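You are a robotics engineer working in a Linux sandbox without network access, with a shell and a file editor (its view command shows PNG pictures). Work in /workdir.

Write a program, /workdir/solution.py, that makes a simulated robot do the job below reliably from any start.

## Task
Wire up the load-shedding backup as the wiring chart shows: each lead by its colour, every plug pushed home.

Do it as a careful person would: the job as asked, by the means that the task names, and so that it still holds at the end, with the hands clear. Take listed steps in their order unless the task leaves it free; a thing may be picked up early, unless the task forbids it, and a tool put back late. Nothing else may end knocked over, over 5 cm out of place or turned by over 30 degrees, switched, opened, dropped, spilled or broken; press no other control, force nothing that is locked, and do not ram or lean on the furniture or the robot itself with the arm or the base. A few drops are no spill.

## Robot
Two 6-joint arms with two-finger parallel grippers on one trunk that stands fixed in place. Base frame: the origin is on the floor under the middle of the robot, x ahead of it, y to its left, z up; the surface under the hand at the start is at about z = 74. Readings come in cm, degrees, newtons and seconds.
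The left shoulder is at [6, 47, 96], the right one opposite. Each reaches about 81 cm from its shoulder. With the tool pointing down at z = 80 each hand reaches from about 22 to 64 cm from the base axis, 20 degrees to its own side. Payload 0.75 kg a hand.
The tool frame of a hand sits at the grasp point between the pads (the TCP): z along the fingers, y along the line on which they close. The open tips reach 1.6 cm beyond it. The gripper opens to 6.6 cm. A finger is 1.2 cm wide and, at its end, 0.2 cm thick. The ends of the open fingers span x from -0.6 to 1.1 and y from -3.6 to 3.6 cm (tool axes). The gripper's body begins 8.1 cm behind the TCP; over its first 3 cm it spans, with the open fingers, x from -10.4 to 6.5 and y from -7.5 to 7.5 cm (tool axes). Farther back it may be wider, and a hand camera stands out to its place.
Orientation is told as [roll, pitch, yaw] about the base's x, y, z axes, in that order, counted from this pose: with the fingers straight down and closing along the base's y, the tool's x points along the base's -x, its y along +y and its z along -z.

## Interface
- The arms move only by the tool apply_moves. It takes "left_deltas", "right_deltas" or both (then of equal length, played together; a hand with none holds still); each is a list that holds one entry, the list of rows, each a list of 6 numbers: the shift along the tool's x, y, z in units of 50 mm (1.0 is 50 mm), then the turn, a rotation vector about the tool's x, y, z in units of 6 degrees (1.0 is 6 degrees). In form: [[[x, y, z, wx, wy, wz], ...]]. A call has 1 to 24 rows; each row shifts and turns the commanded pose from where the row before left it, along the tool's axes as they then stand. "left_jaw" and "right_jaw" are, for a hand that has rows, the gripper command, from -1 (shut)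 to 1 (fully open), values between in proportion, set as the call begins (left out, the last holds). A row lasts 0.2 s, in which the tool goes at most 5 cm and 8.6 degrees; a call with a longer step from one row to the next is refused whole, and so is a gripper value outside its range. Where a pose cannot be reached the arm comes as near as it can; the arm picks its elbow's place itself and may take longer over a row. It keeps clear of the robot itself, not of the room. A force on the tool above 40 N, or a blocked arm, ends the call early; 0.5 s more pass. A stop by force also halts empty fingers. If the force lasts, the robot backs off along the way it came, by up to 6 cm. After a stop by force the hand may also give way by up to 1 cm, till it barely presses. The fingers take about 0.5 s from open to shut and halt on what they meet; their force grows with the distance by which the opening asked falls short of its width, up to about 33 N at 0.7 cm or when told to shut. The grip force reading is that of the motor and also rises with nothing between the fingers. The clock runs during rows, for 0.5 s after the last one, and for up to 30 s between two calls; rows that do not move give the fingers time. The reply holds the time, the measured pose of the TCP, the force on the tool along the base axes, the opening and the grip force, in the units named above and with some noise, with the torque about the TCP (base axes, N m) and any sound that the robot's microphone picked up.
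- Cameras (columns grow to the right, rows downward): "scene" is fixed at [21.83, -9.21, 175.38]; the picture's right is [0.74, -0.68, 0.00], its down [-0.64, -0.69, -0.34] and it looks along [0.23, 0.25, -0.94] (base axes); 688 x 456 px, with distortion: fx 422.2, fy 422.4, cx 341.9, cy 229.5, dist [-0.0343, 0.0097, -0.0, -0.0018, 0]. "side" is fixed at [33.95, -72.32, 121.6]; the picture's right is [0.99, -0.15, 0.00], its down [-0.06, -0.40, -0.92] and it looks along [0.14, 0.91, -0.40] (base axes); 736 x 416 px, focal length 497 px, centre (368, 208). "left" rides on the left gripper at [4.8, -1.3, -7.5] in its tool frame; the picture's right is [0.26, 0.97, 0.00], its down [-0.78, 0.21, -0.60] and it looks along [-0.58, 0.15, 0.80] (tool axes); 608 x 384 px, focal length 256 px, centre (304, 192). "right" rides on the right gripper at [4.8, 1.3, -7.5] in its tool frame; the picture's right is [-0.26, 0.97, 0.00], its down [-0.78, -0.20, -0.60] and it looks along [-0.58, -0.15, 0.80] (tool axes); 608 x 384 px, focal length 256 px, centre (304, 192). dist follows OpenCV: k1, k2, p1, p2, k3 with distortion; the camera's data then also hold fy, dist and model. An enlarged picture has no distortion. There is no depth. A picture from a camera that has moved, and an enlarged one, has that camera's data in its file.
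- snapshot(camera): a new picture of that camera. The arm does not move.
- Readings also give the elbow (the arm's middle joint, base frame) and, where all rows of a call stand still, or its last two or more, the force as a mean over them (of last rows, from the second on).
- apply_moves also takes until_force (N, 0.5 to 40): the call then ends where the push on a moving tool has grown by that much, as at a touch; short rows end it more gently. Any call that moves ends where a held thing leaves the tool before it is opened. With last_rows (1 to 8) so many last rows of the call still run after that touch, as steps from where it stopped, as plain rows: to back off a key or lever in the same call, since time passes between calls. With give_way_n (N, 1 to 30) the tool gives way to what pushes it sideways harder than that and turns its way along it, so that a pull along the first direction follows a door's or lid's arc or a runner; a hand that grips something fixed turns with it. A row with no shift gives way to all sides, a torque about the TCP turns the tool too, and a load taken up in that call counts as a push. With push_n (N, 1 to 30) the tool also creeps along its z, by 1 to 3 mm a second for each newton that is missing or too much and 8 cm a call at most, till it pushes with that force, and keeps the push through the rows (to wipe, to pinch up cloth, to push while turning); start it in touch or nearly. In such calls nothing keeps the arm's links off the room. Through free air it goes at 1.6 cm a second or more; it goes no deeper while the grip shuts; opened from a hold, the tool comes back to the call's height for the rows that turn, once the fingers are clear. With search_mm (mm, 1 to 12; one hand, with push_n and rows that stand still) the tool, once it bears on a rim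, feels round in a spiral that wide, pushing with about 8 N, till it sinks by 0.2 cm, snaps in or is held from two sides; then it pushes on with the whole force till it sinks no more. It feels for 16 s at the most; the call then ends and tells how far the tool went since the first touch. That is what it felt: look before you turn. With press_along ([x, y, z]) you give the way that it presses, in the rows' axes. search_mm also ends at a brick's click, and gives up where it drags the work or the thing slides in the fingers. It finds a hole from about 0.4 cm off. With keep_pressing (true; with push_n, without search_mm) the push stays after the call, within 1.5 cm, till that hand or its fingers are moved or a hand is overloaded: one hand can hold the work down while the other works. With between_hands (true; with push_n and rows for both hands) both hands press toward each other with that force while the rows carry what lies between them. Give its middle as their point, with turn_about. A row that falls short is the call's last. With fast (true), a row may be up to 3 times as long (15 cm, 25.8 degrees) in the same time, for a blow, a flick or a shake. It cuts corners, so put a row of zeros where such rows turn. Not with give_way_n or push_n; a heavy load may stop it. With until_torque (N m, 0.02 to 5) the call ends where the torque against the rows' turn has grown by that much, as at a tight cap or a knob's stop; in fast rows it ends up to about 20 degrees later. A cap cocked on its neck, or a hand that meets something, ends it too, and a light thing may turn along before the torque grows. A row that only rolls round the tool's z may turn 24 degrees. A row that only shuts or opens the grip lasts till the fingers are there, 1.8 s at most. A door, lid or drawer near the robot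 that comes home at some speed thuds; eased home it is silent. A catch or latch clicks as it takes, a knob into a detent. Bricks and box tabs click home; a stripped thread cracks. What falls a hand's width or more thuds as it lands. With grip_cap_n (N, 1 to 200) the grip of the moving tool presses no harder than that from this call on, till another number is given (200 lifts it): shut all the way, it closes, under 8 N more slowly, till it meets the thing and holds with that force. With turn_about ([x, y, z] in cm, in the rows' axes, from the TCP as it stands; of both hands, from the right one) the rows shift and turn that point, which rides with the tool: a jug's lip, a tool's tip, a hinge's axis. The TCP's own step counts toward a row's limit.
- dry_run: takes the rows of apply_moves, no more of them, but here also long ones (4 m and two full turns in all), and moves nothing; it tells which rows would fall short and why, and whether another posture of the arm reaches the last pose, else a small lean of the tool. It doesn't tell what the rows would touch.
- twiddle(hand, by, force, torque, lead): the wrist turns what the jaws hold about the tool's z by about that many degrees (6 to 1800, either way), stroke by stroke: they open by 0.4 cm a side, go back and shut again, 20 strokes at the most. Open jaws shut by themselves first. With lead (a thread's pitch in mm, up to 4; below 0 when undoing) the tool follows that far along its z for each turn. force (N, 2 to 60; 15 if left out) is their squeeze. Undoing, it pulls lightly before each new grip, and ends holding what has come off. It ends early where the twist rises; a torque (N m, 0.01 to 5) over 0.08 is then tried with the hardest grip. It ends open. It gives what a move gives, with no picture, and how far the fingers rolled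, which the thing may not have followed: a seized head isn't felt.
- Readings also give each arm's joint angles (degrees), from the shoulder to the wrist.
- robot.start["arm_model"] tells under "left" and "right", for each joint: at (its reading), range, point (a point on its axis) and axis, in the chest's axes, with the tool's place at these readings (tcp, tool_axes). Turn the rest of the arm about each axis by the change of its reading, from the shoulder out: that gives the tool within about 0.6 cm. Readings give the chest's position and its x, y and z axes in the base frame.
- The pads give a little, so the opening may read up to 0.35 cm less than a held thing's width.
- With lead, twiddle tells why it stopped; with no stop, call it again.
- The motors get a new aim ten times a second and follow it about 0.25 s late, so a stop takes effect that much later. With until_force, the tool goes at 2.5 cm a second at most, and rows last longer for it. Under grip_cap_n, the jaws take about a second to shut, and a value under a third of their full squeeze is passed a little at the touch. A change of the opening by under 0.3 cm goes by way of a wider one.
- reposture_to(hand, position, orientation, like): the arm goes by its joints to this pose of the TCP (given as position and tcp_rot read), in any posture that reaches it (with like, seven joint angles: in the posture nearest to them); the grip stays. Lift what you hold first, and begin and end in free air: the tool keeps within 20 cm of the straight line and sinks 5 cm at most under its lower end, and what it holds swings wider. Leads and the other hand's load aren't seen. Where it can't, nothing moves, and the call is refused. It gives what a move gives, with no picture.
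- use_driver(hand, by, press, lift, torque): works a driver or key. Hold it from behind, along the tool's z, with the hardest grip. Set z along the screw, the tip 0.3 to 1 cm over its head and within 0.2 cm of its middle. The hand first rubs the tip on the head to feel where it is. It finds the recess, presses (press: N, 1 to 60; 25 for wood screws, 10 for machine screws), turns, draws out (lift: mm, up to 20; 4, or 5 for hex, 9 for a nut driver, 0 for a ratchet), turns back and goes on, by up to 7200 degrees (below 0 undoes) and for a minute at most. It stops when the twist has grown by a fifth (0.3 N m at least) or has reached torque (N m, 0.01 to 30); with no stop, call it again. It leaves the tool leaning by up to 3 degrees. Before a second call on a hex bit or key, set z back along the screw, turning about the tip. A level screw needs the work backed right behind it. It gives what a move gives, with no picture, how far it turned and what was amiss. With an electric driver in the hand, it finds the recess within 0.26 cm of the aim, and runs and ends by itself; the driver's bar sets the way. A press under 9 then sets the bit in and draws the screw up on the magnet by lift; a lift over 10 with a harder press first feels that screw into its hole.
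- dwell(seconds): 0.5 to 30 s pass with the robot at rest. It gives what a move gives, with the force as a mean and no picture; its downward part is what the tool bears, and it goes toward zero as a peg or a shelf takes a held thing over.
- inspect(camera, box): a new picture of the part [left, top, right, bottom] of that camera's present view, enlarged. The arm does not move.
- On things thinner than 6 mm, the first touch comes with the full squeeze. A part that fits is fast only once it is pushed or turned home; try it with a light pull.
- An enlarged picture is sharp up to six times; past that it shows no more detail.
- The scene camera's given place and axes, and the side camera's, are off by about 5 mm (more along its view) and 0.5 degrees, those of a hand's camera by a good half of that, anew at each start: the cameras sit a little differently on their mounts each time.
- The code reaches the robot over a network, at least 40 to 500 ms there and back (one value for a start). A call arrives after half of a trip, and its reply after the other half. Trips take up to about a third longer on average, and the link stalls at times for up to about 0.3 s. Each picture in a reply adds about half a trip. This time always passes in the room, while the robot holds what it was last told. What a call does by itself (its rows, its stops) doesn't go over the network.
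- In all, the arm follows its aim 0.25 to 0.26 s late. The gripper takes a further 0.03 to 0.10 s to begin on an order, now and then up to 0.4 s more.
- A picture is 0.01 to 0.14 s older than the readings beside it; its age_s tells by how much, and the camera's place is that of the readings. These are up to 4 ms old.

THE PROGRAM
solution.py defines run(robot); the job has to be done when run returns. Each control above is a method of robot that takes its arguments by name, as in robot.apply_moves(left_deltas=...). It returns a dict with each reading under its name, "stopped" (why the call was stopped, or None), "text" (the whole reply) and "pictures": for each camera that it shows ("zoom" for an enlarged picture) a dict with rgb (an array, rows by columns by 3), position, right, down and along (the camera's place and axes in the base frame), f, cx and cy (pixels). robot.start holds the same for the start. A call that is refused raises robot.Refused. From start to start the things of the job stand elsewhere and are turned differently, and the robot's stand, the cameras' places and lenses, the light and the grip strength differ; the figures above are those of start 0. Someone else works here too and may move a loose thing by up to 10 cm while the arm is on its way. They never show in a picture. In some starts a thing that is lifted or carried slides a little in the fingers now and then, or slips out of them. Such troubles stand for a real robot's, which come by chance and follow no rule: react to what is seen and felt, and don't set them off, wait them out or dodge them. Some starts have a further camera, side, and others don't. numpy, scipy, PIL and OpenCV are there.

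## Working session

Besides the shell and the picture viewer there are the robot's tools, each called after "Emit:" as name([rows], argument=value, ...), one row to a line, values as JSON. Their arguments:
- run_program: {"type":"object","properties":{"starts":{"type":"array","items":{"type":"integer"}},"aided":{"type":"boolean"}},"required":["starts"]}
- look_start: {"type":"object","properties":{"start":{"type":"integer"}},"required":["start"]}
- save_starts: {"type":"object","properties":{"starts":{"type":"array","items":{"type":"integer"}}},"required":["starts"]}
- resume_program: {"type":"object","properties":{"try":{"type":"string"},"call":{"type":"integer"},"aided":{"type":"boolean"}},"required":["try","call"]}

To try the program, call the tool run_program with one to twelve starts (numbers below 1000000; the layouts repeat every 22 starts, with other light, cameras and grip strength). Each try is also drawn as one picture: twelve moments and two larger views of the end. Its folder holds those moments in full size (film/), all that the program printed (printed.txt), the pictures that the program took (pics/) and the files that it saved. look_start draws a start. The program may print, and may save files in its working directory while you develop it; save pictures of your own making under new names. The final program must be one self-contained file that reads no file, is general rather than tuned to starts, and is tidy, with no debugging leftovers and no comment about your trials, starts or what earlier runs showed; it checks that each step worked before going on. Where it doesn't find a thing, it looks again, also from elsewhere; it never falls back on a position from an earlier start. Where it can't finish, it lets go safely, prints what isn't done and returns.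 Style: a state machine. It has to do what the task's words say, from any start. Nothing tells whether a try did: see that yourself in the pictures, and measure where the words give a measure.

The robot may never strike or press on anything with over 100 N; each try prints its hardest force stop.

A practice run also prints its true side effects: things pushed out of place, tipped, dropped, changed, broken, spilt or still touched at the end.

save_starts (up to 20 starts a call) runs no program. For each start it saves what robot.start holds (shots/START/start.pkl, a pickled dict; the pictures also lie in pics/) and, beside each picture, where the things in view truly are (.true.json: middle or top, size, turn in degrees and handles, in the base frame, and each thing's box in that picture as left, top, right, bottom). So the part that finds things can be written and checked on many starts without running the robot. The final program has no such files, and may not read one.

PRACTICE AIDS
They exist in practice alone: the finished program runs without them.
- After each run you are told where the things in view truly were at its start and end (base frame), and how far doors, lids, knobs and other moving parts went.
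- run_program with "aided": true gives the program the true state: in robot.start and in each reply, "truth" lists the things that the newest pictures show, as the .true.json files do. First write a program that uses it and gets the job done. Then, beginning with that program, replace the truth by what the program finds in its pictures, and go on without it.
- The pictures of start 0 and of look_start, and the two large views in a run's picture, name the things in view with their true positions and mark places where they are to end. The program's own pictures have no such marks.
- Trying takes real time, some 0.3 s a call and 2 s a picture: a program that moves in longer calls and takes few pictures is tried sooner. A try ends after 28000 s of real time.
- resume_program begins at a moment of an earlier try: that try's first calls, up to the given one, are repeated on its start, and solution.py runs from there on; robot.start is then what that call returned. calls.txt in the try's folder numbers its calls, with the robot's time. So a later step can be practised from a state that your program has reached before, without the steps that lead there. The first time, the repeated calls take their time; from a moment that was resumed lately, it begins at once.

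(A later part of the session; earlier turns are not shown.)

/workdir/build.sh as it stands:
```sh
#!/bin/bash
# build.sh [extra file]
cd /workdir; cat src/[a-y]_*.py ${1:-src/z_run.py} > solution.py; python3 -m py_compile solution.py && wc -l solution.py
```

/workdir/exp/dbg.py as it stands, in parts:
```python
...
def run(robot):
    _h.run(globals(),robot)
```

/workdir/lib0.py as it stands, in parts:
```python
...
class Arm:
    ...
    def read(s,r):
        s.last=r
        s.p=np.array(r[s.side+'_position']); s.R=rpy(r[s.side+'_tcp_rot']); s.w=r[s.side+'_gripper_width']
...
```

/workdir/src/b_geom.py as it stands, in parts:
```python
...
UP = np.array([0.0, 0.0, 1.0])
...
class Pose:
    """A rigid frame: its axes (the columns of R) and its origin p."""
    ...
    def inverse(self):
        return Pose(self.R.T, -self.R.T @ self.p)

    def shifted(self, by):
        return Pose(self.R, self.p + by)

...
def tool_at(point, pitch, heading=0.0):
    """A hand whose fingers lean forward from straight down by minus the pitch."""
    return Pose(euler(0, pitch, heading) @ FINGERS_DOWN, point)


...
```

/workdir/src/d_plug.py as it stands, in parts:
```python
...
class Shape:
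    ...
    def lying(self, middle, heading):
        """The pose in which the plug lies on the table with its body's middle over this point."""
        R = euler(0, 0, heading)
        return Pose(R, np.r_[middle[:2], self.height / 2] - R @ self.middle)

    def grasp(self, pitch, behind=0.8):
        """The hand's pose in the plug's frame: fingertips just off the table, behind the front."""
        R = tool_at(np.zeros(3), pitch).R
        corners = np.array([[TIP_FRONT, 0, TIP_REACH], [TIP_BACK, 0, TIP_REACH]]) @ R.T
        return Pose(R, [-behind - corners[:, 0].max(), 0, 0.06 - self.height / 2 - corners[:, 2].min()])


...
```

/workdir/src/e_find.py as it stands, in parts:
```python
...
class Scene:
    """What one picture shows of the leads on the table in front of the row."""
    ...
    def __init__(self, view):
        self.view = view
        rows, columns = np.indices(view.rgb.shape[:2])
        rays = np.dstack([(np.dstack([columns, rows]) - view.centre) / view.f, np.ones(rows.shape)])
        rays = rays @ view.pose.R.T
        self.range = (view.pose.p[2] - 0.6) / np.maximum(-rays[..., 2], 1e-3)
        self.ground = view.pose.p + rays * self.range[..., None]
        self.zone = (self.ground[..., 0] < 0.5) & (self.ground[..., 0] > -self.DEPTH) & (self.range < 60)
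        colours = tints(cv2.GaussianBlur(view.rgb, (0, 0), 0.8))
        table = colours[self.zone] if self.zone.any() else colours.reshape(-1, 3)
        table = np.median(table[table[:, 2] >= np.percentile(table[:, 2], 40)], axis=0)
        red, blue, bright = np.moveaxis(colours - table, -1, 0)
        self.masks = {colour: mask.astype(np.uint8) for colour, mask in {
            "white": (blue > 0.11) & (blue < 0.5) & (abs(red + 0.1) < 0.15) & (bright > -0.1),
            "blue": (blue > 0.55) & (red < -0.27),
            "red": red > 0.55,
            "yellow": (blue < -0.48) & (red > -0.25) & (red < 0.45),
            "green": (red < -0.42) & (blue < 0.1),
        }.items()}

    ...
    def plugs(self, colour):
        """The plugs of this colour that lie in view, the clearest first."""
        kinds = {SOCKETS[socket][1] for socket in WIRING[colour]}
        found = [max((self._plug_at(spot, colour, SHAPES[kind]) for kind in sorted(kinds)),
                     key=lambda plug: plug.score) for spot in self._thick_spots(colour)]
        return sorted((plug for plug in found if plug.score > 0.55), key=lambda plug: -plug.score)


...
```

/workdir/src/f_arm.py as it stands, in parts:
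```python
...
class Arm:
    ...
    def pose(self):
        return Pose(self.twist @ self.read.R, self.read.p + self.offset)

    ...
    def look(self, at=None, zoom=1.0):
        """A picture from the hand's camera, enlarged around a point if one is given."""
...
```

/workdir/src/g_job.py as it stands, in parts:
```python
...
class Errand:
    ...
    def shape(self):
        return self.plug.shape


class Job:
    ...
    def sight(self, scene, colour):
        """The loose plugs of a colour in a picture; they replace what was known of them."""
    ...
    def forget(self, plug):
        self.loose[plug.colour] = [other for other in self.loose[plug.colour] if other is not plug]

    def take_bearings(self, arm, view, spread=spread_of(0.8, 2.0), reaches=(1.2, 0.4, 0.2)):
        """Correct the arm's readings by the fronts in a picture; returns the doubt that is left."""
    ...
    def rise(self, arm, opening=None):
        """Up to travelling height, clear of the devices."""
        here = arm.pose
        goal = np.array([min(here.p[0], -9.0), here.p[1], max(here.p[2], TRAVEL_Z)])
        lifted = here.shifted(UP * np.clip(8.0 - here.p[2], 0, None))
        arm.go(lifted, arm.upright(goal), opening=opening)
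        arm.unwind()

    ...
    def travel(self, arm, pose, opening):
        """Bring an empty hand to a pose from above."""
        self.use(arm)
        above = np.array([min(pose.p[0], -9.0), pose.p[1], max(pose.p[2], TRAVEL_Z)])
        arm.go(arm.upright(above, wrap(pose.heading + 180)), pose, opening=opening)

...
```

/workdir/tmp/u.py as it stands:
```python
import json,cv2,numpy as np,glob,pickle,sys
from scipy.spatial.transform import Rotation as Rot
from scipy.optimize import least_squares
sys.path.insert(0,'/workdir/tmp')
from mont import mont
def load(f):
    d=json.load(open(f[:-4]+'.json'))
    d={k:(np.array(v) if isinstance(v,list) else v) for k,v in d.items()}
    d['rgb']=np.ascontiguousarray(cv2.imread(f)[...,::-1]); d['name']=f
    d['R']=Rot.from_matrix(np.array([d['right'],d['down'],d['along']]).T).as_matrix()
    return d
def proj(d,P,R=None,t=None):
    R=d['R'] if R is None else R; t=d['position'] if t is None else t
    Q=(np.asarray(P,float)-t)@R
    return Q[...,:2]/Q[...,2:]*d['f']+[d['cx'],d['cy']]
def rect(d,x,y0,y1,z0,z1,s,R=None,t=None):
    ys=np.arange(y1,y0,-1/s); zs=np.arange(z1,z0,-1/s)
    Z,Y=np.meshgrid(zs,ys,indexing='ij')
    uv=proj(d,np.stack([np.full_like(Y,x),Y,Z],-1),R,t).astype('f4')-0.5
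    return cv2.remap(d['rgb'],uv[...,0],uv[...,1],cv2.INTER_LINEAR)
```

```bash
cd /workdir && cat src/f_arm.py src/g_job.py src/z_run.py
```

```text
# ---------------------------------------------------------------------------- the arms

class Setback(Exception):
    """A step did not work as it should."""


class Arm:
    """One arm, steered in the row's frame. It makes up for friction and for wrong readings."""

    def __init__(self, robot, side):
        self.robot, self.side = robot, side
        self.outward = 1 if side == "left" else -1
        self._take(robot.start)
        self.aim = self.read
        self.twist, self.offset = np.eye(3), np.array([-55.0, 0.0, -TABLE_Z])
        self.camera = View(robot.start["pictures"][side])
        self.mount = self.eye = self.read.inverse() @ self.camera.read
        self._measure_links(robot.start["arm_model"][side], robot.start["chest position"])

    def _measure_links(self, model, chest):
        shoulder, elbow, wrist = np.array(model["point"])[[1, 3, 5]]
        self.shoulder = shoulder + chest
        self.upper_arm, self.forearm, self.hand = (
            np.linalg.norm(link) for link in (elbow - shoulder, wrist - elbow, model["tcp"] - wrist))
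        lean = np.degrees(np.arccos((elbow - shoulder)[2] / self.upper_arm))
        self.most_lean = lean + model["range"][1][1] - model["at"][1]

    def _take(self, reply):
        side = self.side
        self.read = Pose(euler(*reply[f"{side}_tcp_rot"]) @ FINGERS_DOWN, reply[f"{side}_position"])
        self.angles = np.array(reply[f"{side}_joint angles"])
        self.width = reply[f"{side}_gripper_width"]
        self.reply = reply

    # ---- where the hand is

    @property
    def pose(self):
        return Pose(self.twist @ self.read.R, self.read.p + self.offset)

    def as_read(self, pose):
        return Pose(self.twist.T @ pose.R, pose.p - self.offset)

    def correct(self, camera):
        """Learn from the camera's true pose how far the readings are off."""
        tool = camera @ self.eye.inverse()
        self.twist, self.offset = tool.R @ self.read.R.T, tool.p - self.read.p

    def reaches(self, pose, spare=7.0):
        """Whether the shoulder has so many degrees to spare with the hand at this pose."""
        span = self.as_read(pose)([0, 0, -self.hand]) - self.shoulder
        length = np.linalg.norm(span)
        cosine = (self.upper_arm ** 2 + length ** 2 - self.forearm ** 2) / (2 * self.upper_arm * length)
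        if cosine > 1 or np.linalg.norm(span[:2]) < 14:
            return False
        return np.degrees(np.arccos(span[2] / length) - np.arccos(cosine)) < self.most_lean - spare

    def upright(self, point, heading=0.0):
        """The hand at a point, as steep as it reaches: that keeps the wrist off its dead point."""
        poses = [tool_at(point, pitch, heading) for pitch in (-8, -16, -24, -32, -40, -48)]
        return next((pose for pose in poses if self.reaches(pose, 3)), poses[-1])

    def near_finger(self):
        """The corners of the finger on the camera's side, which hides a part of what it holds."""
        inner = self.width / 2 - 0.03
        corners = [(x, y, TIP_REACH + 0.04) for x in (TIP_FRONT, TIP_BACK + 0.05) for y in (inner, inner + 0.3)]
        corners += [(x, y, TIP_REACH - 6) for x in (-1.3, 2.15) for y in (inner, inner + 3.5)]
        return self.pose(np.array(corners) * [1, np.sign(self.eye.p[1]), 1])

    def look(self, at=None, zoom=1.0):
        """A picture from the hand's camera, enlarged around a point if one is given."""
        if at is None:
            picture = self.robot.snapshot(camera=self.side)["pictures"][self.side]
        else:
            whole = np.array(self.camera.rgb.shape[1::-1])
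            size = whole / zoom
            corner = np.clip(self.camera.project(at, self.pose @ self.eye) - size / 2, 0, whole - size)
            box = np.r_[corner, corner + size].tolist()
            picture = self.robot.inspect(camera=self.side, box=box)["pictures"]["zoom"]
        view = View(picture)
        self.read = view.read @ self.mount.inverse()
        view.pose = self.pose @ self.eye
        return view

    # ---- moving

    def _send(self, aims, opening=None, **options):
        """Command one row for each aim; returns why the rows were stopped, or None."""
        if opening is not None:
            options[f"{self.side}_jaw"] = float(np.clip(opening / 3.3 - 1, -1, 1))
        for first in range(0, len(aims), 24):
            rows = []
            for aim in aims[first:first + 24]:
                step = self.aim.inverse() @ aim
                rows.append(np.r_[step.p / 5, np.degrees(rotvec(step.R)) / 6].tolist())
                self.aim = aim
            self._take(self.robot.apply_moves(**{f"{self.side}_deltas": [rows]}, **options))
            if self.reply["stopped"]:
                self.aim = self.read
                return self.reply["stopped"]
        return None

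    @staticmethod
    def _count(step, pace):
        return int(max(np.linalg.norm(step[:3]) / pace, np.degrees(np.linalg.norm(step[3:])) / 6)) + 1

    def _follow(self, aims, **options):
        stopped = self._send(aims, **options)
        if stopped:
            raise Setback(f"the {self.side} arm was {stopped}")
        miss = self.aim.minus(self.read)
        if np.linalg.norm(miss[:3]) > 3.0 or np.linalg.norm(miss[3:]) > np.radians(9):
            raise Setback(f"the {self.side} arm fell short of its goal")

    def go(self, *poses, pace=3.0, **options):
        """Move through the poses, to within the play of the joints."""
        aims = [self.aim]
        for pose in poses:
            step = self.as_read(pose).minus(aims[-1])
            count, start = self._count(step, pace), aims[-1]
            aims += [start.nudged(step * (k + 1) / count) for k in range(count)]
        self._follow(aims[1:], **options)

    def glide(self, pose):
        """Ease on in the direction of the last move, so that friction keeps the lag as it is."""
        step = self.as_read(pose).minus(self.read)
        shares = np.linspace(0, 1, self._count(step, 0.4) + 4)[1:]
        self._follow([self.aim.nudged(step * share * (2 - share)) for share in shares])

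    def grip(self, opening):
        self._follow([self.aim] * 4, opening=opening)

    def press(self, direction, force, search=None):
        """Push along a direction, feeling round for a hole if asked; True if something snapped in."""
        options = {"search_mm": search} if search else {}
        along = self.aim.R.T @ self.twist.T @ direction
        self._send([self.aim] * (3 if search else 12), push_n=force, press_along=along.tolist(), **options)
        return any(sound in self.reply["text"] for sound in ("heard: snap", "heard: click"))

    def unwind(self):
        """Take the usual posture again if the wrist has gone through its dead point."""
        waist, shoulder, _, elbow, roll, bend, _ = self.angles.tolist()
        if bend < 0 or abs(roll) > 110:
            angles = Rotation.from_matrix(self.aim.R @ FINGERS_DOWN).as_euler("xyz", degrees=True)
            self._take(self.robot.reposture_to(
                hand=self.side, position=self.aim.p.tolist(), orientation=angles.tolist(),
                like=[waist, shoulder, 0, elbow, 0, 45, waist]))

# ---------------------------------------------------------------------------- the job

PITCHES = (-28, -33, -38, -43)
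TRAVEL_Z, CARRY_Z = 12.0, 7.5
CLEARANCE = 1.1     # by how much the fingers open wider than a plug


def seat(socket):
    """The pose of a plug that is home in the socket."""
    return Pose(np.eye(3), [0, SOCKETS[socket][0], SOCKET_HEIGHT])


@dataclass
class Errand:
    """One trip of one plug: to its socket, or only to a better place on the table."""
    plug: Sighting
    socket: str
    arm: Arm = None
    pitch: float = PITCHES[0]
    place: Pose = None
    held: Pose = None
    pushes: int = 0

    @property
    def shape(self):
        return self.plug.shape


class Job:
    """The state machine. Each state does one step, checks it and returns the next state."""

    def __init__(self, robot):
        self.robot = robot
        self.fronts = Fronts()
        self.arms = [Arm(robot, side) for side in ("left", "right")]
        self.loose = {colour: [] for colour in WIRING}
        self.home = set()
        self.troubles = dict.fromkeys(WIRING, 0)
        self.errand = None
        self.active = None

    # ---- what is known

    def empty_sockets(self, colour):
        return [socket for socket in WIRING[colour] if socket not in self.home]

    def open_leads(self):
        return [colour for colour in WIRING if self.empty_sockets(colour) and self.troubles[colour] < 8]

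    def missing(self):
        return [colour for colour in self.open_leads()
                if len(self.loose[colour]) < len(self.empty_sockets(colour))]

    def sight(self, scene, colour):
        """The loose plugs of a colour in a picture; they replace what was known of them."""
        view = scene.view
        seated = [view.project(seat(socket)([-1.4, 0, 0])) for socket in WIRING[colour] if socket in self.home]
        seen = [plug for plug in scene.plugs(colour)
                if all(np.linalg.norm(view.project(plug.middle) - pixel)
                       > 1.5 * view.f / np.linalg.norm(plug.middle - view.pose.p) for pixel in seated)]
        older = [old for old in self.loose[colour]
                 if all(np.linalg.norm(old.middle - new.middle) > 4.5 for new in seen)]
        self.loose[colour] = (seen + older)[:len(self.empty_sockets(colour))]
        return seen

    def forget(self, plug):
        self.loose[plug.colour] = [other for other in self.loose[plug.colour] if other is not plug]

    def take_bearings(self, arm, view, spread=spread_of(0.8, 2.0), reaches=(1.2, 0.4, 0.2)):
        """Correct the arm's readings by the fronts in a picture; returns the doubt that is left."""
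        camera, covariance, agreeing = self.fronts.fit(view, view.pose, spread, reaches)
        if agreeing < 6:
            return None
        arm.correct(camera)
        view.pose = camera
        return covariance

    # ---- moves that several states share

    def use(self, arm):
        """Make this the working arm, with the other one out of its way."""
        if self.active not in (None, arm):
            self.park(self.active)
        self.active = arm

    def rise(self, arm, opening=None):
        """Up to travelling height, clear of the devices."""
        here = arm.pose
        goal = np.array([min(here.p[0], -9.0), here.p[1], max(here.p[2], TRAVEL_Z)])
        lifted = here.shifted(UP * np.clip(8.0 - here.p[2], 0, None))
        arm.go(lifted, arm.upright(goal), opening=opening)
        arm.unwind()

    def park(self, arm):
        self.rise(arm)
        arm.go(tool_at([-22, 36 * arm.outward + arm.offset[1], 24], -8))

    def travel(self, arm, pose, opening):
        """Bring an empty hand to a pose from above."""
        self.use(arm)
        above = np.array([min(pose.p[0], -9.0), pose.p[1], max(pose.p[2], TRAVEL_Z)])
        arm.go(arm.upright(above, wrap(pose.heading + 180)), pose, opening=opening)

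    def place_tool(self, arm, point, distance, pitch):
        """The hand's pose that shows a point of the table in the camera's free view."""
        hand = tool_at(np.zeros(3), pitch, 12 * arm.outward)
        sight = hand.R @ [-np.sin(np.radians(13)), 0, np.cos(np.radians(13))]
        return hand.shifted(point - distance * sight - hand(arm.eye.p))

    # ---- the states

    def find_row(self):
        """Each arm learns where its camera sits on the hand and where the row of devices is."""
        for arm in self.arms:
            arm.go(tool_at([-24, 34 * arm.outward, 24], 0), opening=6.6)
        for arm in self.arms:
            eyes = []
            for y in (34, 29, 39, 24, 44):
                arm.go(tool_at([-24, y * arm.outward, 24], 0))
                view = arm.look(arm.pose([TIP_BACK, 0, TIP_REACH]), 2.2)
                eye = camera_on_hand(view, arm.mount, arm.width)
                if eye and any(np.linalg.norm(eye.p - other.p) < 0.1 for other in eyes):
                    arm.eye = eye
                    break
                eyes += [eye] if eye else []
            else:
                raise GiveUp(f"the {arm.side} camera does not show the fingertips")
        for arm in self.arms:
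            self.use(arm)
            for x, y, pitch in ((-21, 20, -45), (-27, 14, -48), (-18, 28, -40), (-27, 30, -55)):
                arm.go(tool_at([x, y * arm.outward, 18], pitch))
                camera, _, agreeing = self.fronts.search(arm.look())
                if agreeing >= 25:
                    arm.correct(camera)
                    break
            else:
                raise GiveUp(f"the {arm.side} camera does not show the row of devices")
        return self.survey

    def survey(self):
        """Look over the table, place by place, till every loose plug has been seen."""
        for x, pitch in ((-11, -14), (-19, -4), (-5, -24), (-26, 4)):
            for arm in sorted(self.arms, key=lambda arm: arm is not self.active):
                for y in (12, 34):
                    if not self.missing():
                        return self.choose
                    self.use(arm)
                    point = np.array([x, y * arm.outward + arm.offset[1], 0])
                    self.rise(arm, opening=6.6)
                    arm.go(self.place_tool(arm, point, 29, pitch))
                    view = arm.look()
                    self.take_bearings(arm, view)
                    scene = Scene(view)
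                    for colour in self.open_leads():
                        self.sight(scene, colour)
        for colour in self.missing():
            self.troubles[colour] += 3
            print(f"A {colour} plug is nowhere to be seen.")
        return self.choose

    def choose(self):
        """The next plug: left plug to left socket, in an order that doesn't cross the lead."""
        if not self.open_leads():
            return self.check
        if self.missing():
            return self.survey
        colour = min(self.open_leads(), key=self.lead_rank)
        plugs = sorted(self.loose[colour], key=lambda plug: -plug.middle[1])
        pairs = list(zip(plugs, self.empty_sockets(colour)))
        if len(pairs) == 2:
            spans = (SOCKETS[pairs[0][1]][0] - plugs[1].middle[1], plugs[0].middle[1] - SOCKETS[pairs[1][1]][0])
            pairs.sort(key=lambda pair: abs(spans[pair[0] is plugs[1]] - 20))
        self.errand = Errand(*pairs[0])
        return self.locate

    def lead_rank(self, colour):
        order = ("blue", "white", "red", "green", "yellow")
        return self.troubles[colour] // 2, -len(self.loose[colour]) % 2 == 0, order.index(colour)

    def plan(self, errand):
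        """Which arm takes the plug, how steeply, and whether it can go straight to the socket."""
        plug, shape, target = errand.plug, errand.shape, seat(errand.socket)
        lying = shape.lying(plug.middle, plug.pose.heading)
        arms = sorted(self.arms, key=lambda arm: np.linalg.norm(arm.as_read(target).p - arm.shoulder))
        for pitch in PITCHES:
            grasp = shape.grasp(pitch)
            for arm in arms:
                if arm.reaches(lying @ grasp) and arm.reaches(target @ grasp):
                    errand.arm, errand.pitch, errand.place = arm, pitch, None
                    return
        errand.place = shape.lying(np.array([-14.0, arms[0].offset[1] + 2 * arms[0].outward]), 0)
        for pitch in PITCHES:
            grasp = shape.grasp(pitch)
            if arms[1].reaches(lying @ grasp) and arms[1].reaches(errand.place @ grasp):
                errand.arm, errand.pitch = arms[1], pitch
                return
        raise Setback(f"no hand reaches the {plug.colour} plug")

    def locate(self):
        """Hover over the plug and see exactly how it lies now."""
        errand = self.errand
        for _ in range(3):
            self.plan(errand)
            arm, old = errand.arm, errand.plug
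            hover = (errand.shape.lying(old.middle, old.pose.heading)
                     @ errand.shape.grasp(errand.pitch)).shifted(6.5 * UP)
            self.travel(arm, hover, 6.6)
            scene = Scene(arm.look(old.middle, 1.4))
            self.forget(old)
            seen = self.sight(scene, old.colour)
            if not seen:
                self.rise(arm)
                return self.survey
            errand.plug = plug = min(seen, key=lambda plug: np.linalg.norm(plug.middle - old.middle))
            if (np.linalg.norm((plug.middle - old.middle)[:2]) < 2.5
                    and abs(wrap(plug.pose.heading - old.pose.heading)) < 20):
                arm.offset[2] -= plug.middle[2] - plug.shape.height / 2
                fitting = [socket for socket in self.empty_sockets(plug.colour)
                           if SOCKETS[socket][1] == plug.shape.kind]
                if errand.socket in fitting:
                    return self.pick
                if not fitting:
                    break
                errand.socket = fitting[0]
            self.rise(arm)
        raise Setback(f"the {errand.plug.colour} plug is not seen well enough")

    def pick(self):
        """Slide the fingers down beside the plug, looking once more on the way, and shut them."""
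        errand = self.errand
        arm, plug, shape = errand.arm, errand.plug, errand.shape
        lying, grasp = shape.lying(plug.middle, plug.pose.heading), shape.grasp(errand.pitch)
        back = -(lying @ grasp).R[:, 2]
        arm.go((lying @ grasp).shifted(5.0 * back), opening=shape.width + CLEARANCE)
        arm.go((lying @ grasp).shifted(3.6 * back), pace=0.5)
        arm.glide((lying @ grasp).shifted(1.9 * back))
        outline = Outline(arm.look(lying(shape.middle), 2.5), shape, arm.near_finger())
        seen, support = outline.fit(lying, lying, spread_of([0.6, 0.6, 0.5], [2, 2, 8]), (0.5, 0.3, 0.2, 0.1))
        if support < 0.6:
            raise Setback(f"the {plug.colour} plug no longer lies where it was seen")
        arm.offset[2] -= seen(shape.middle)[2] - shape.height / 2
        lying = shape.lying(seen(shape.middle), seen.heading)
        arm.glide((lying @ grasp).shifted(0.7 * back))
        arm.glide(lying @ grasp)
        arm.grip(0)
        self.forget(plug)
        errand.held = arm.pose.inverse() @ lying
        errand.held = Pose(grasp.inverse().R, errand.held.p * [1, 0, 1])
        if not self.holds():
            raise Setback(f"the fingers shut to {arm.width} cm, which is not the {plug.colour} plug")
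        return self.carry

    def holds(self):
        return abs(self.errand.arm.width + 0.12 - self.errand.shape.width) < 0.16

    def hand_for(self, gap):
        """The hand's pose that puts the held plug's nose so far in front of its socket."""
        errand = self.errand
        return seat(errand.socket).shifted(-(gap + errand.shape.nose) * AHEAD) @ errand.held.inverse()

    def carry(self):
        """Lift the plug and bring it over the other leads to its socket or its new place."""
        errand = self.errand
        arm, here = errand.arm, errand.arm.pose
        heading = wrap(here.heading + 180)
        goal = errand.place @ errand.held.inverse() if errand.place else self.hand_for(6.5)
        drawn = here.shifted(-1.5 * euler(0, 0, heading)[:, 0] + 2.5 * UP)
        arm.go(here.shifted(1.5 * UP), drawn, arm.upright([min(drawn.p[0], -8), drawn.p[1], CARRY_Z], heading),
               arm.upright([goal.p[0], goal.p[1], CARRY_Z]), goal.shifted(1.5 * UP), pace=2.0)
        if not self.holds():
            raise Setback(f"the {errand.plug.colour} plug slipped out of the fingers")
        return self.put_down if errand.place else self.align

    def put_down(self):
        """Lay the held plug on the table and let go."""
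        errand = self.errand
        arm, goal = errand.arm, errand.place @ errand.held.inverse()
        arm.go(goal.shifted(1.2 * UP), pace=1.0)
        arm.glide(goal.shifted(0.1 * UP))
        arm.grip(errand.shape.width + CLEARANCE)
        errand.held = None
        self.loose[errand.plug.colour].insert(0, Sighting(errand.plug.colour, errand.shape, errand.place, 1))
        self.rise(arm)
        return self.choose

    def measure_hold(self):
        """Find the hand's true pose by the fronts, and how the plug sits in the fingers."""
        errand = self.errand
        arm, shape = errand.arm, errand.shape
        doubt = self.take_bearings(arm, arm.look())
        if doubt is None:
            raise Setback(f"the front of {errand.socket} is not seen")
        expected = arm.pose @ errand.held
        view = arm.look(expected(shape.middle), 3)
        expected = arm.pose @ errand.held
        outline = Outline(view, shape, arm.near_finger())
        spread = spread_of([0.3, 0.04, 0.2], [0.7, 4, 0.7], expected.R)
        pose, support = outline.fit(expected, expected, spread, (0.3, 0.2, 0.1))
        if support < 0.6:
            raise Setback(f"the {errand.plug.colour} plug is not seen between the fingers")
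        errand.held = arm.pose.inverse() @ pose
        return pose([shape.nose, 0, 0]) - seat(errand.socket).p

    def align(self):
        """Bring the nose up to the hole in a few legs, measuring between them."""
        arm = self.errand.arm
        arm.go(self.hand_for(6.0), self.hand_for(4.5), pace=0.8)
        self.measure_hold()
        arm.glide(self.hand_for(2.8))
        arm.glide(self.hand_for(1.5))
        self.measure_hold()
        arm.glide(self.hand_for(0.7))
        arm.glide(self.hand_for(0.2))
        return self.push

    def push(self):
        """Push the plug in till it snaps home."""
        errand = self.errand
        arm = errand.arm
        errand.pushes += 1
        if arm.press(AHEAD, 20, 4 + 2 * errand.pushes):
            return self.release
        depth = self.measure_hold()[0]
        if depth > 0.25 and (arm.press(AHEAD, 30, 2) or self.measure_hold()[0] > errand.shape.nose - 0.1):
            return self.release
        arm.aim = arm.read
        arm.go(arm.pose.shifted(-2.5 * AHEAD), self.hand_for(6.5).shifted(0.5 * UP), pace=0.8)
        if errand.pushes == 3:
            raise Setback(f"the {errand.plug.colour} plug does not go into {errand.socket}")
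        return self.align

    def gap_at(self, arm, socket):
        """How far the plug in a socket stands off the front, as seen now; None if it has none."""
        shape, home = SHAPES[SOCKETS[socket][1]], seat(socket)
        self.take_bearings(arm, arm.look())
        outline = Outline(arm.look(home(shape.middle), 3), shape)
        spread = spread_of([0.5, 0.07, 0.07], [3, 2, 2])
        pose, support = outline.fit(home, home, spread, (0.4, 0.3, 0.2, 0.1))
        return -pose.p[0] if support > 0.6 else None

    def release(self):
        """Let go, draw back and see that the plug stays home."""
        errand = self.errand
        arm = errand.arm
        arm.aim = arm.read
        arm.grip(errand.shape.width + CLEARANCE)
        errand.held = None
        arm.go(arm.pose.shifted([-0.7, 0, 2.0]), arm.pose.shifted([-2.0, 0, 4.0]), pace=1.0)
        arm.grip(6.6)
        gap = self.gap_at(arm, errand.socket)
        self.home.add(errand.socket)
        self.rise(arm)
        return self.choose

    def recover(self):
        """After a setback: lay down what the hand holds, rise and choose afresh."""
        errand, arm = self.errand, self.active
        arm.aim = arm.read
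        if errand:
            self.troubles[errand.plug.colour] += 1
        if errand and errand.held:
            here = arm.pose
            if here.p[2] > 3 and arm.width > 0.3:
                errand.place = errand.shape.lying(np.array([min(here.p[0], -11), here.p[1]]), 0)
                arm.go(here.shifted([errand.place.p[0] - 2 - here.p[0], 0, 0]), pace=1.0)
                return self.put_down
            arm.grip(errand.shape.width + CLEARANCE)
            errand.held = None
        self.rise(arm)
        return self.choose

    def check(self):
        return self.finish

    def finish(self):
        """Hands clear, and a word on whatever is left."""
        self.park(self.active)
        return None

    def work(self):
        state = self.find_row
        for _ in range(300):
            try:
                state = state()
            except Setback as setback:
                print(f"Setback: {setback}.")
                state = self.recover
            if state is None:
                break
        for colour in WIRING:
            for socket in self.empty_sockets(colour):
                print(f"Not done: the {colour} lead is not plugged into {socket}.")


class GiveUp(Exception):
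    """The job cannot go on."""


def run(robot):
    Job(robot).work()
```

```bash
cd /workdir && cat exp/dbg.py exp/hooks.py; cat tmp/S.py tmp/mont.py; ls runs; ls runs/016_start2 | head -30
```

```text
# ---- development only
import sys as _sys
_sys.path.insert(0,'/workdir/exp')
import hooks as _h
def run(robot):
    _h.run(globals(),robot)
import numpy as np, cv2, pickle, os, functools
from scipy.spatial.transform import Rotation
def run(G,robot,**kw):
    np.set_printoptions(suppress=True,precision=2,linewidth=200)
    Job,Arm,Outline,Fronts=G['Job'],G['Arm'],G['Outline'],G['Fronts']
    os.makedirs('dbg',exist_ok=True); st={'n':0,'state':'','calls':0}; LOG=[]
    f2=lambda a:'['+' '.join('%.2f'%v for v in a)+']'
    f1=lambda a:'['+' '.join('%.1f'%v for v in a)+']'
    ang=lambda P:Rotation.from_matrix(P.R).as_euler('xyz',degrees=True)
    def wrap(cls,name):
        def deco(g):
            f=getattr(cls,name); setattr(cls,name,functools.wraps(f)(lambda *a,**k:g(f,*a,**k)))
        return deco
    for name in [n for n,v in vars(Job).items() if callable(v) and v.__code__.co_argcount==1 and n not in('work','__init__','holds','missing','open_leads','measure_hold')]:
        def g(f,self,name=name):
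            st['state']=name; e=self.errand; t=max(a.reply['time_s'] for a in self.arms)
            if name in('locate',) : print(f'== {e.plug.colour} -> {e.socket} at',f1(e.plug.middle[:2]),'h %.0f'%e.plug.pose.heading,'t',t,'call',st['calls'])
            elif name=='pick': print(' pick',e.arm.side,e.pitch,'at',f1(e.plug.middle[:2]),'h %.0f sc %.2f'%(e.plug.pose.heading,e.plug.score),e.socket,'SHIFT to '+f1(e.place.p[:2]) if e.place else '','pic',st['n'])
            elif name not in('choose','align','carry','push','release'): print('--',name,'t',t,'pic',st['n'])
            return f(self)
        wrap(Job,name)(g)
    @wrap(Arm,'look')
    def _(f,self,*a,**k):
        v=f(self,*a,**k); st['n']+=1; st['calls']+=1; v.n=st['n']; v.im=np.ascontiguousarray(v.rgb[...,::-1]).copy()
        cv2.putText(v.im,f"{v.n} {st['state']} {self.side}",(3,14),0,.5,(255,0,255)); cv2.imwrite(f'dbg/{v.n:03d}.jpg',v.im)
        LOG.append(dict(n=v.n,state=st['state'],side=self.side,rgb=cv2.imencode('.png',v.rgb)[1],f=v.f,c=v.centre,R=v.pose.R,p=v.pose.p,tR=self.pose.R,tp=self.pose.p,w=self.width,q=self.angles,fits=[]))
        return v
    @wrap(Outline,'fit')
    def _(f,self,pose,prior,spread,*a,**k):
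        P,s=f(self,pose,prior,spread,*a,**k); v=self.view
        LOG[v.n-1]['fits'].append((self.shape.kind,pose.R,pose.p,P.R,P.p,s,v.pose.R,v.pose.p))
        if s>.45 or st['state'] not in('survey','locate'):
            for part in (self.shape.body,self.shape.boot): cv2.polylines(v.im,[(self._hull(part,P)[1]*16).round().astype(np.int32)],True,(255,0,255),1,cv2.LINE_AA,4)
            cv2.putText(v.im,'%.2f'%s,tuple((v.project(P.p)+[15,0]).astype(int).tolist()),0,.45,(255,255,0)); cv2.imwrite(f'dbg/{v.n:03d}.jpg',v.im)
        st['sup']=s; st['fit']=P
        return P,s
    @wrap(Fronts,'fit')
    def _(f,self,*a,**k):
        r=f(self,*a,**k); st['panel']=r[2]; return r
    @wrap(Job,'measure_hold')
    def _(f,self,*a,**k):
        e=self.errand; r=f(self,*a,**k); d=e.shape.grasp(e.pitch)@e.held
        print('   hold n%d s%.2f'%(st['panel'],st['sup']),f2(d.p),'pitch %.0f'%ang(d)[1],'nose',f2(r),f1(ang(e.arm.pose@e.held)),'pic',st['n']); return r
    @wrap(Job,'gap_at')
    def _(f,self,arm,socket,*a,**k):
        r=f(self,arm,socket,*a,**k); print('   gap',socket,r if r is None else '%.2f'%r,'n%d s%.2f'%(st['panel'],st['sup']),'pic',st['n']); return r
    @wrap(Arm,'press')
    def _(f,self,*a,**k):
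        j=st['job']; e0=self.pose.p-j.hand_for(0).p; p0=self.pose.p; t0=self.reply['time_s']; r=f(self,*a,**k)
        print('   press',a[1:],'from',f2(e0),'went',f2(self.pose.p-p0),'SNAP' if r else 'no','%.0fs'%(self.reply['time_s']-t0),'q45',self.angles[4:6],'' if r else (self.reply['stopped'] or '')[28:90],[l for l in self.reply['text'].split('\n') if 'heard' in l and 'snap' not in l] or ''); return r
    @wrap(Arm,'_send')
    def _(f,self,aims,*a,**k):
        r=f(self,aims,*a,**k); st['calls']+=(len(aims)+23)//24
        h=[l for l in self.reply['text'].split('\n') if 'heard' in l]
        if h and 'push_n' not in k: print('   !!',st['state'],h)
        return r
    st['job']=j=Job(robot)
    try: j.work()
    finally: print('END t',max(a.reply['time_s'] for a in j.arms),'pics',st['n']); pickle.dump(LOG,open('log.pkl','wb'))
import sys,time,glob,pickle
sys.path.insert(0,'/workdir/tmp')
from u import mont,load,least_squares
exec(compile(''.join(open(f).read() for f in sorted(glob.glob('/workdir/src/[a-z]_*.py'))),'all','exec'))
np.set_printoptions(suppress=True,linewidth=200,precision=2,floatmode='fixed',sign=' ')
KIND={(1.2,1.2):'barrel',(1.7,1.0):'usb-a',(1.5,1.3):'network',(1.4,0.9):'usb-c'}
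def draw(view,shape,pose,txt='',im=None,col=(255,0,255)):
    im=np.ascontiguousarray(view.rgb[...,::-1]) if im is None else im
    O=Outline(view,shape)
    for part in (shape.body,shape.boot):
        cv2.polylines(im,[(O._hull(part,pose)[1]*16).round().astype(np.int32)],True,col,1,cv2.LINE_AA,4)
    w,h={'network':(1.17,.8),'usb-a':(1.2,.45),'usb-c':(.84,.26),'barrel':(.55,.55)}[shape.kind]
    q=view.project(pose(np.array([[shape.nose,a*w/2,b*h/2] for a,b in((-1,-1),(-1,1),(1,1),(1,-1))])))
    cv2.polylines(im,[(q*16).round().astype(np.int32)],True,(255,255,0),1,cv2.LINE_AA,4)
    cv2.putText(im,txt,(3,14),0,0.5,(255,0,255),1)
    return im
import sys,cv2,numpy as np
def mont(ims,cols,out,scale=1):
    h=max(i.shape[0] for i in ims); w=max(i.shape[1] for i in ims)
    rows=(len(ims)+cols-1)//cols
    M=np.zeros((rows*h,cols*w,3),np.uint8)
    for k,i in enumerate(ims):
        M[(k//cols)*h:(k//cols)*h+i.shape[0],(k%cols)*w:(k%cols)*w+i.shape[1]]=i
    if scale!=1: M=cv2.resize(M,None,fx=scale,fy=scale,interpolation=cv2.INTER_AREA if scale<1 else cv2.INTER_CUBIC)
    cv2.imwrite(out,M)
if __name__=='__main__':
    out=sys.argv[1]; cols=int(sys.argv[2]); sc=float(sys.argv[3])
    ims=[]
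    for f in sys.argv[4:]:
        i=cv2.imread(f); cv2.putText(i,f[-34:],(3,14),0,0.45,(255,0,255),1); ims.append(i)
    mont(ims,cols,out,sc)
003_start0
004_start0
005_start0
006_start0
007_start0
008_start0
008_start5
009_start0
009_start5
010_start0
010_start1
010_start11
010_start14
010_start17
010_start18
010_start2
010_start4
011_start0
012_start0
013_start0
014_start2
015_start2
015_start3
016_start2
calls.txt
dbg
film
film.png
log.pkl
pics
printed.txt
solution.py
```

View /workdir/start0/pics/000_scene.png

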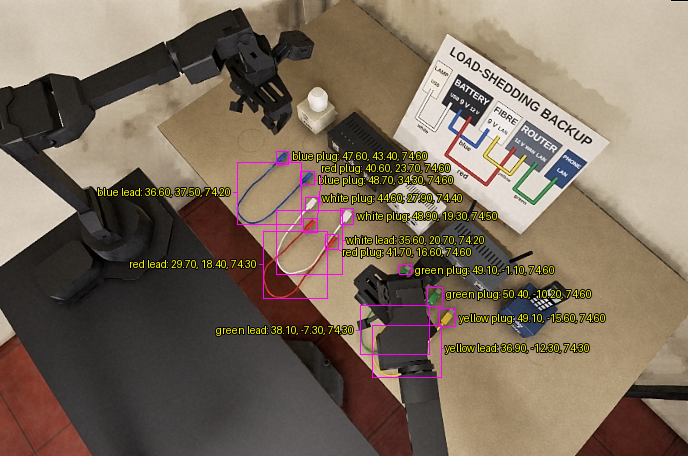

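```bash
cd /workdir && head -c 1500 runs/016_start2/printed.txt; ls runs/016_start2/dbg | wc -l; python3 tmp/mont.py tmp/m.png 3 0.8 runs/016_start2/dbg/00[5-9].jpg runs/016_start2/dbg/01[0-3].jpg
```

```text
-- find_row t 0.0 pic 0
-- survey t 18.2 pic 6
== blue -> FIBRE 9 V at [-13.1 24.7] h -32 t 36.3 call 27
-- survey t 43.5 pic 10
== blue -> FIBRE 9 V at [-13.1 24.8] h -33 t 46.1 call 33
-- survey t 53.5 pic 12
== blue -> FIBRE 9 V at [-13.2 24.8] h -33 t 56.0 call 39
-- survey t 63.2 pic 14
== blue -> FIBRE 9 V at [-13.2 24.7] h -32 t 66.0 call 45
-- survey t 73.3 pic 16
== blue -> FIBRE 9 V at [-13.3 24.6] h -32 t 75.8 call 51
-- survey t 82.8 pic 18
== blue -> FIBRE 9 V at [-13.0 24.8] h -33 t 85.4 call 57
-- survey t 92.5 pic 20
== blue -> FIBRE 9 V at [-13.2 24.7] h -33 t 95.0 call 63
-- survey t 102.3 pic 22
== blue -> FIBRE 9 V at [-13.2 24.7] h -32 t 104.8 call 69
-- survey t 112.0 pic 24
== blue -> FIBRE 9 V at [-13.1 24.7] h -33 t 114.6 call 75
-- survey t 121.7 pic 26
== blue -> FIBRE 9 V at [-13.2 24.7] h -33 t 124.3 call 81
-- survey t 131.3 pic 28
== blue -> FIBRE 9 V at [-13.2 24.7] h -32 t 133.9 call 87
-- survey t 141.2 pic 30
== blue -> FIBRE 9 V at [-13.2 24.6] h -33 t 143.7 call 93
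-- survey t 150.8 pic 32
== blue -> FIBRE 9 V at [-13.3 24.6] h -33 t 153.4 call 99
-- survey t 160.7 pic 34
== blue -> FIBRE 9 V at [-13.2 24.6] h -33 t 163.3 call 105
-- survey t 170.5 pic 36
== blue -> FIBRE 9 V at [-13.1 24.7] h -33 t 173.1 call 111
-- survey t 180.2 pic 38
== blue -> FIBRE 9 V at [-13.2 24.7] h -33 t 182.7 call 117
-- survey t 189.9 pic 40
== blue -> FIBRE 9 V at [-13.1 24.8] h -33 t 192.6 call 123
-- survey t 199.8 pic 42
== blue -> FIBRE 9 V at [-13.1 24.207
```

View /workdir/tmp/m.png

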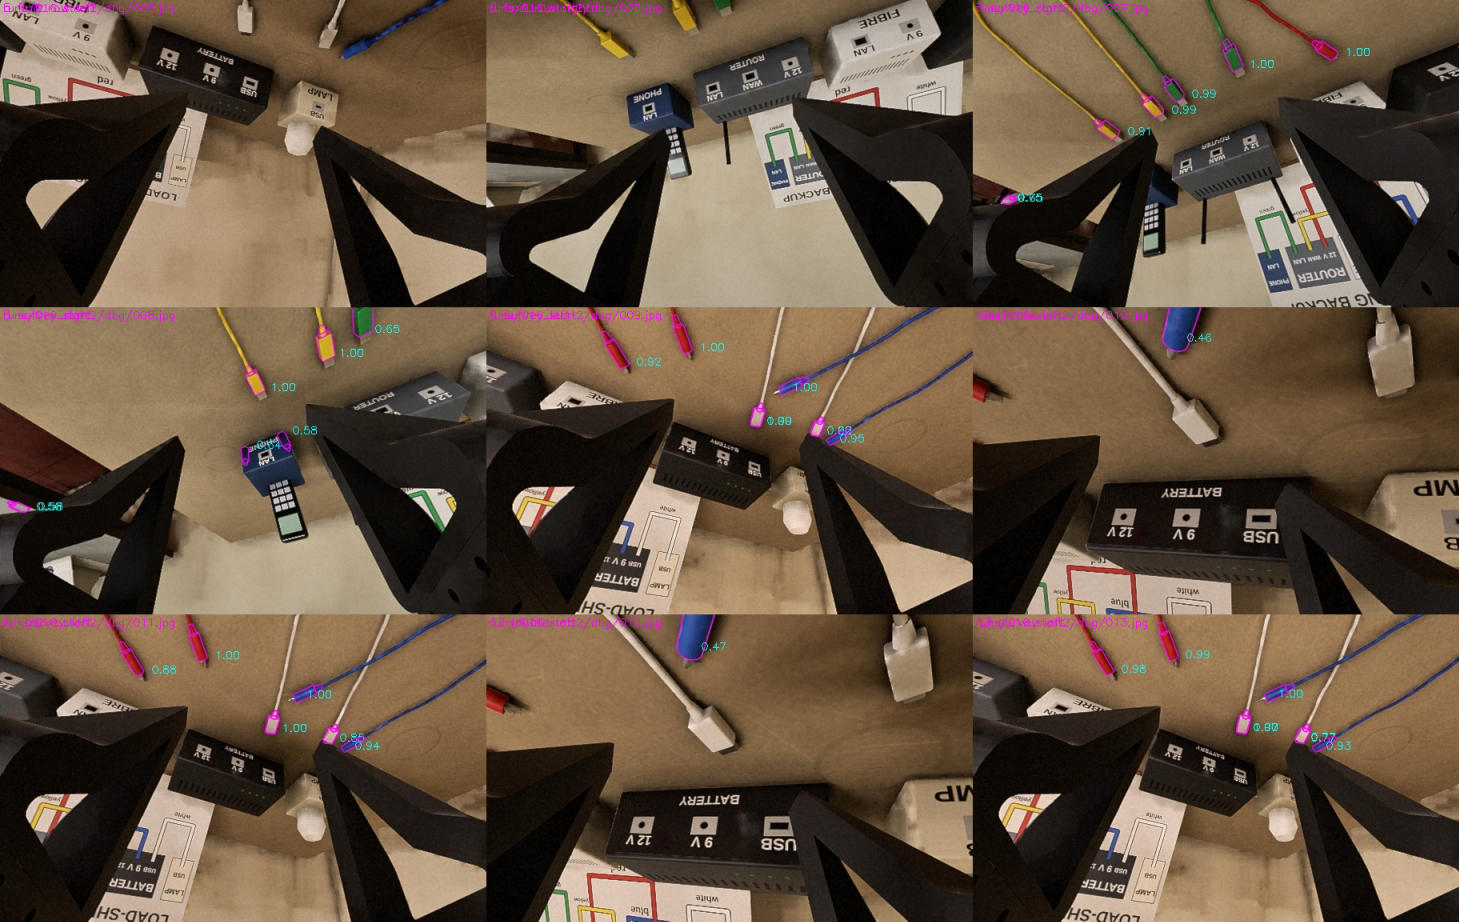

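```bash
cd /workdir && python3 - <<'E'
import re
p='src/g_job.py'; s=open(p).read()
s=s.replace('''            hover = (errand.shape.lying(old.middle, old.pose.heading)
                     @ errand.shape.grasp(errand.pitch)).shifted(6.5 * UP)
            self.travel(arm, hover, 6.6)
            scene = Scene(arm.look(old.middle, 1.4))
            self.forget(old)
            seen = self.sight(scene, old.colour)
            if not seen:
                self.rise(arm)
                return self.survey
''','''            hand = errand.shape.lying(old.middle, old.pose.heading) @ errand.shape.grasp(errand.pitch)
            self.travel(arm, hand.shifted(-7.5 * hand.R[:, 2]), 6.6)
            view = arm.look()
            self.take_bearings(arm, view)
            self.forget(old)
            seen = self.sight(Scene(view), old.colour)
            if not seen:
                break
''')
s=s.replace('''        errand.held = arm.pose.inverse() @ lying
        errand.held = Pose(grasp.inverse().R, errand.held.p * [1, 0, 1])
''','''        errand.held = Pose(grasp.inverse().R, (arm.pose.inverse() @ lying).p * [1, 0, 1])
''')
s=s.replace("hand = tool_at(np.zeros(3), pitch, 12 * arm.outward)\n        sight = hand.R @ [-np.sin(np.radians(13)), 0, np.cos(np.radians(13))]","hand = tool_at(np.zeros(3), pitch, -14 * arm.outward)\n        sight = hand.R @ [-np.sin(np.radians(15)), 0, np.cos(np.radians(15))]")
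open(p,'w').write(s)
p='src/e_find.py'; s=open(p).read()
s=s.replace("self.zone = (self.ground[..., 0] < 0.5) & (self.ground[..., 0] > -self.DEPTH) & (self.range < 60)","self.zone = (self.ground[..., 0] < -0.7) & (self.ground[..., 0] > -self.DEPTH) & (self.range < 48)")
s=s.replace("if plug.score > 0.55)","if plug.score > 0.66)")
open(p,'w').write(s)
p='exp/hooks.py'; s=open(p).read()
s=s.replace("def run(G,robot,**kw):\n","def run(G,robot,tmax=900,**kw):\n    fh=open('trace.txt','w')\n    def print(*a): fh.write(' '.join(map(str,a))+'\\n'); fh.flush()\n    G['print']=print\n")
s=s.replace("            if name in('locate',)","            if t>tmax: raise SystemExit('tmax')\n            if name in('locate',)")
open(p,'w').write(s)
E
python3 - <<'E'
import sys; sys.path.insert(0,'/workdir/tmp')
from S import *
import json
for side in ('left','right'):
    d=json.load(open(f'/workdir/start0/pics/000_{side}.json')); print(side,d['right'],d['down'],d['along'])
E
cd /workdir && ./build.sh exp/dbg.py
```

```text
left [-0.2555, 0.9667, 0.0055] [0.7824, 0.2035, 0.5886] [0.5679, 0.1546, -0.8084]
right [0.2547, 0.9669, -0.0148] [0.7808, -0.1966, 0.593] [0.5704, -0.1626, -0.8051]
1177 solution.py
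```

Emit:
run_program(starts=[2])

```text
start 2: the program ran to its end; ended at 673 s after 437 calls; force stops 0; side effects: none; picture: runs/017_start2/film.png
truly, at the start (base frame, cm): blue lead middle [31.6, 32.7, 74.4]; blue plug middle [44.4, 34.4, 74.6], turned -106.0 degrees; blue plug middle [40.2, 22.2, 74.6], turned -124.0 degrees; white lead middle [34.7, 21.9, 74.2]; white plug middle [44.3, 30.4, 74.4], turned -70.0 degrees; white plug middle [46.7, 20.9, 74.5], turned -72.0 degrees; red lead middle [34.6, -3.5, 74.2]; red plug middle [41.0, 7.3, 74.6], turned -52.0 degrees; red plug middle [46.6, 0.0, 74.6], turned -52.0 degrees; green lead middle [30.6, -16.3, 74.3]; green plug middle [42.2, -11.2, 74.6], turned -87.0 degrees; green plug middle [42.6, -20.4, 74.6], turned -87.0 degrees; yellow lead middle [31.8, -29.6, 74.3]; yellow plug middle [43.5, -24.6, 74.6], turned -88.0 degrees; yellow plug middle [43.7, -33.8, 74.6], turned -88.0 degrees
truly, at the end (base frame, cm): blue lead middle [34.1, 14.7, 74.5]; blue plug middle [45.7, 22.8, 74.9], turned -78.0 degrees; blue plug middle [43.2, 1.7, 74.7], turned -118.0 degrees; white lead middle [41.6, 28.6, 75.8]; white plug middle [52.5, 36.4, 77.8], turned -89.0 degrees; white plug middle [52.6, 24.5, 77.8], turned -90.0 degrees; red lead middle [43.1, -0.4, 75.4]; red plug middle [52.6, 12.5, 77.7], turned -90.0 degrees; red plug middle [52.6, -13.5, 77.8], turned -90.0 degrees; green lead middle [46.8, -10.0, 76.5]; green plug middle [43.8, -15.1, 75.1], turned 155.0 degrees; green plug middle [49.5, -23.7, 74.6], turned -136.0 degrees; yellow lead middle [41.5, -11.5, 75.8]; yellow plug middle [52.8, -4.0, 77.8], turned -90.0 degrees; yellow plug middle [52.8, -19.5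, 77.8], turned -90.0 degrees
```

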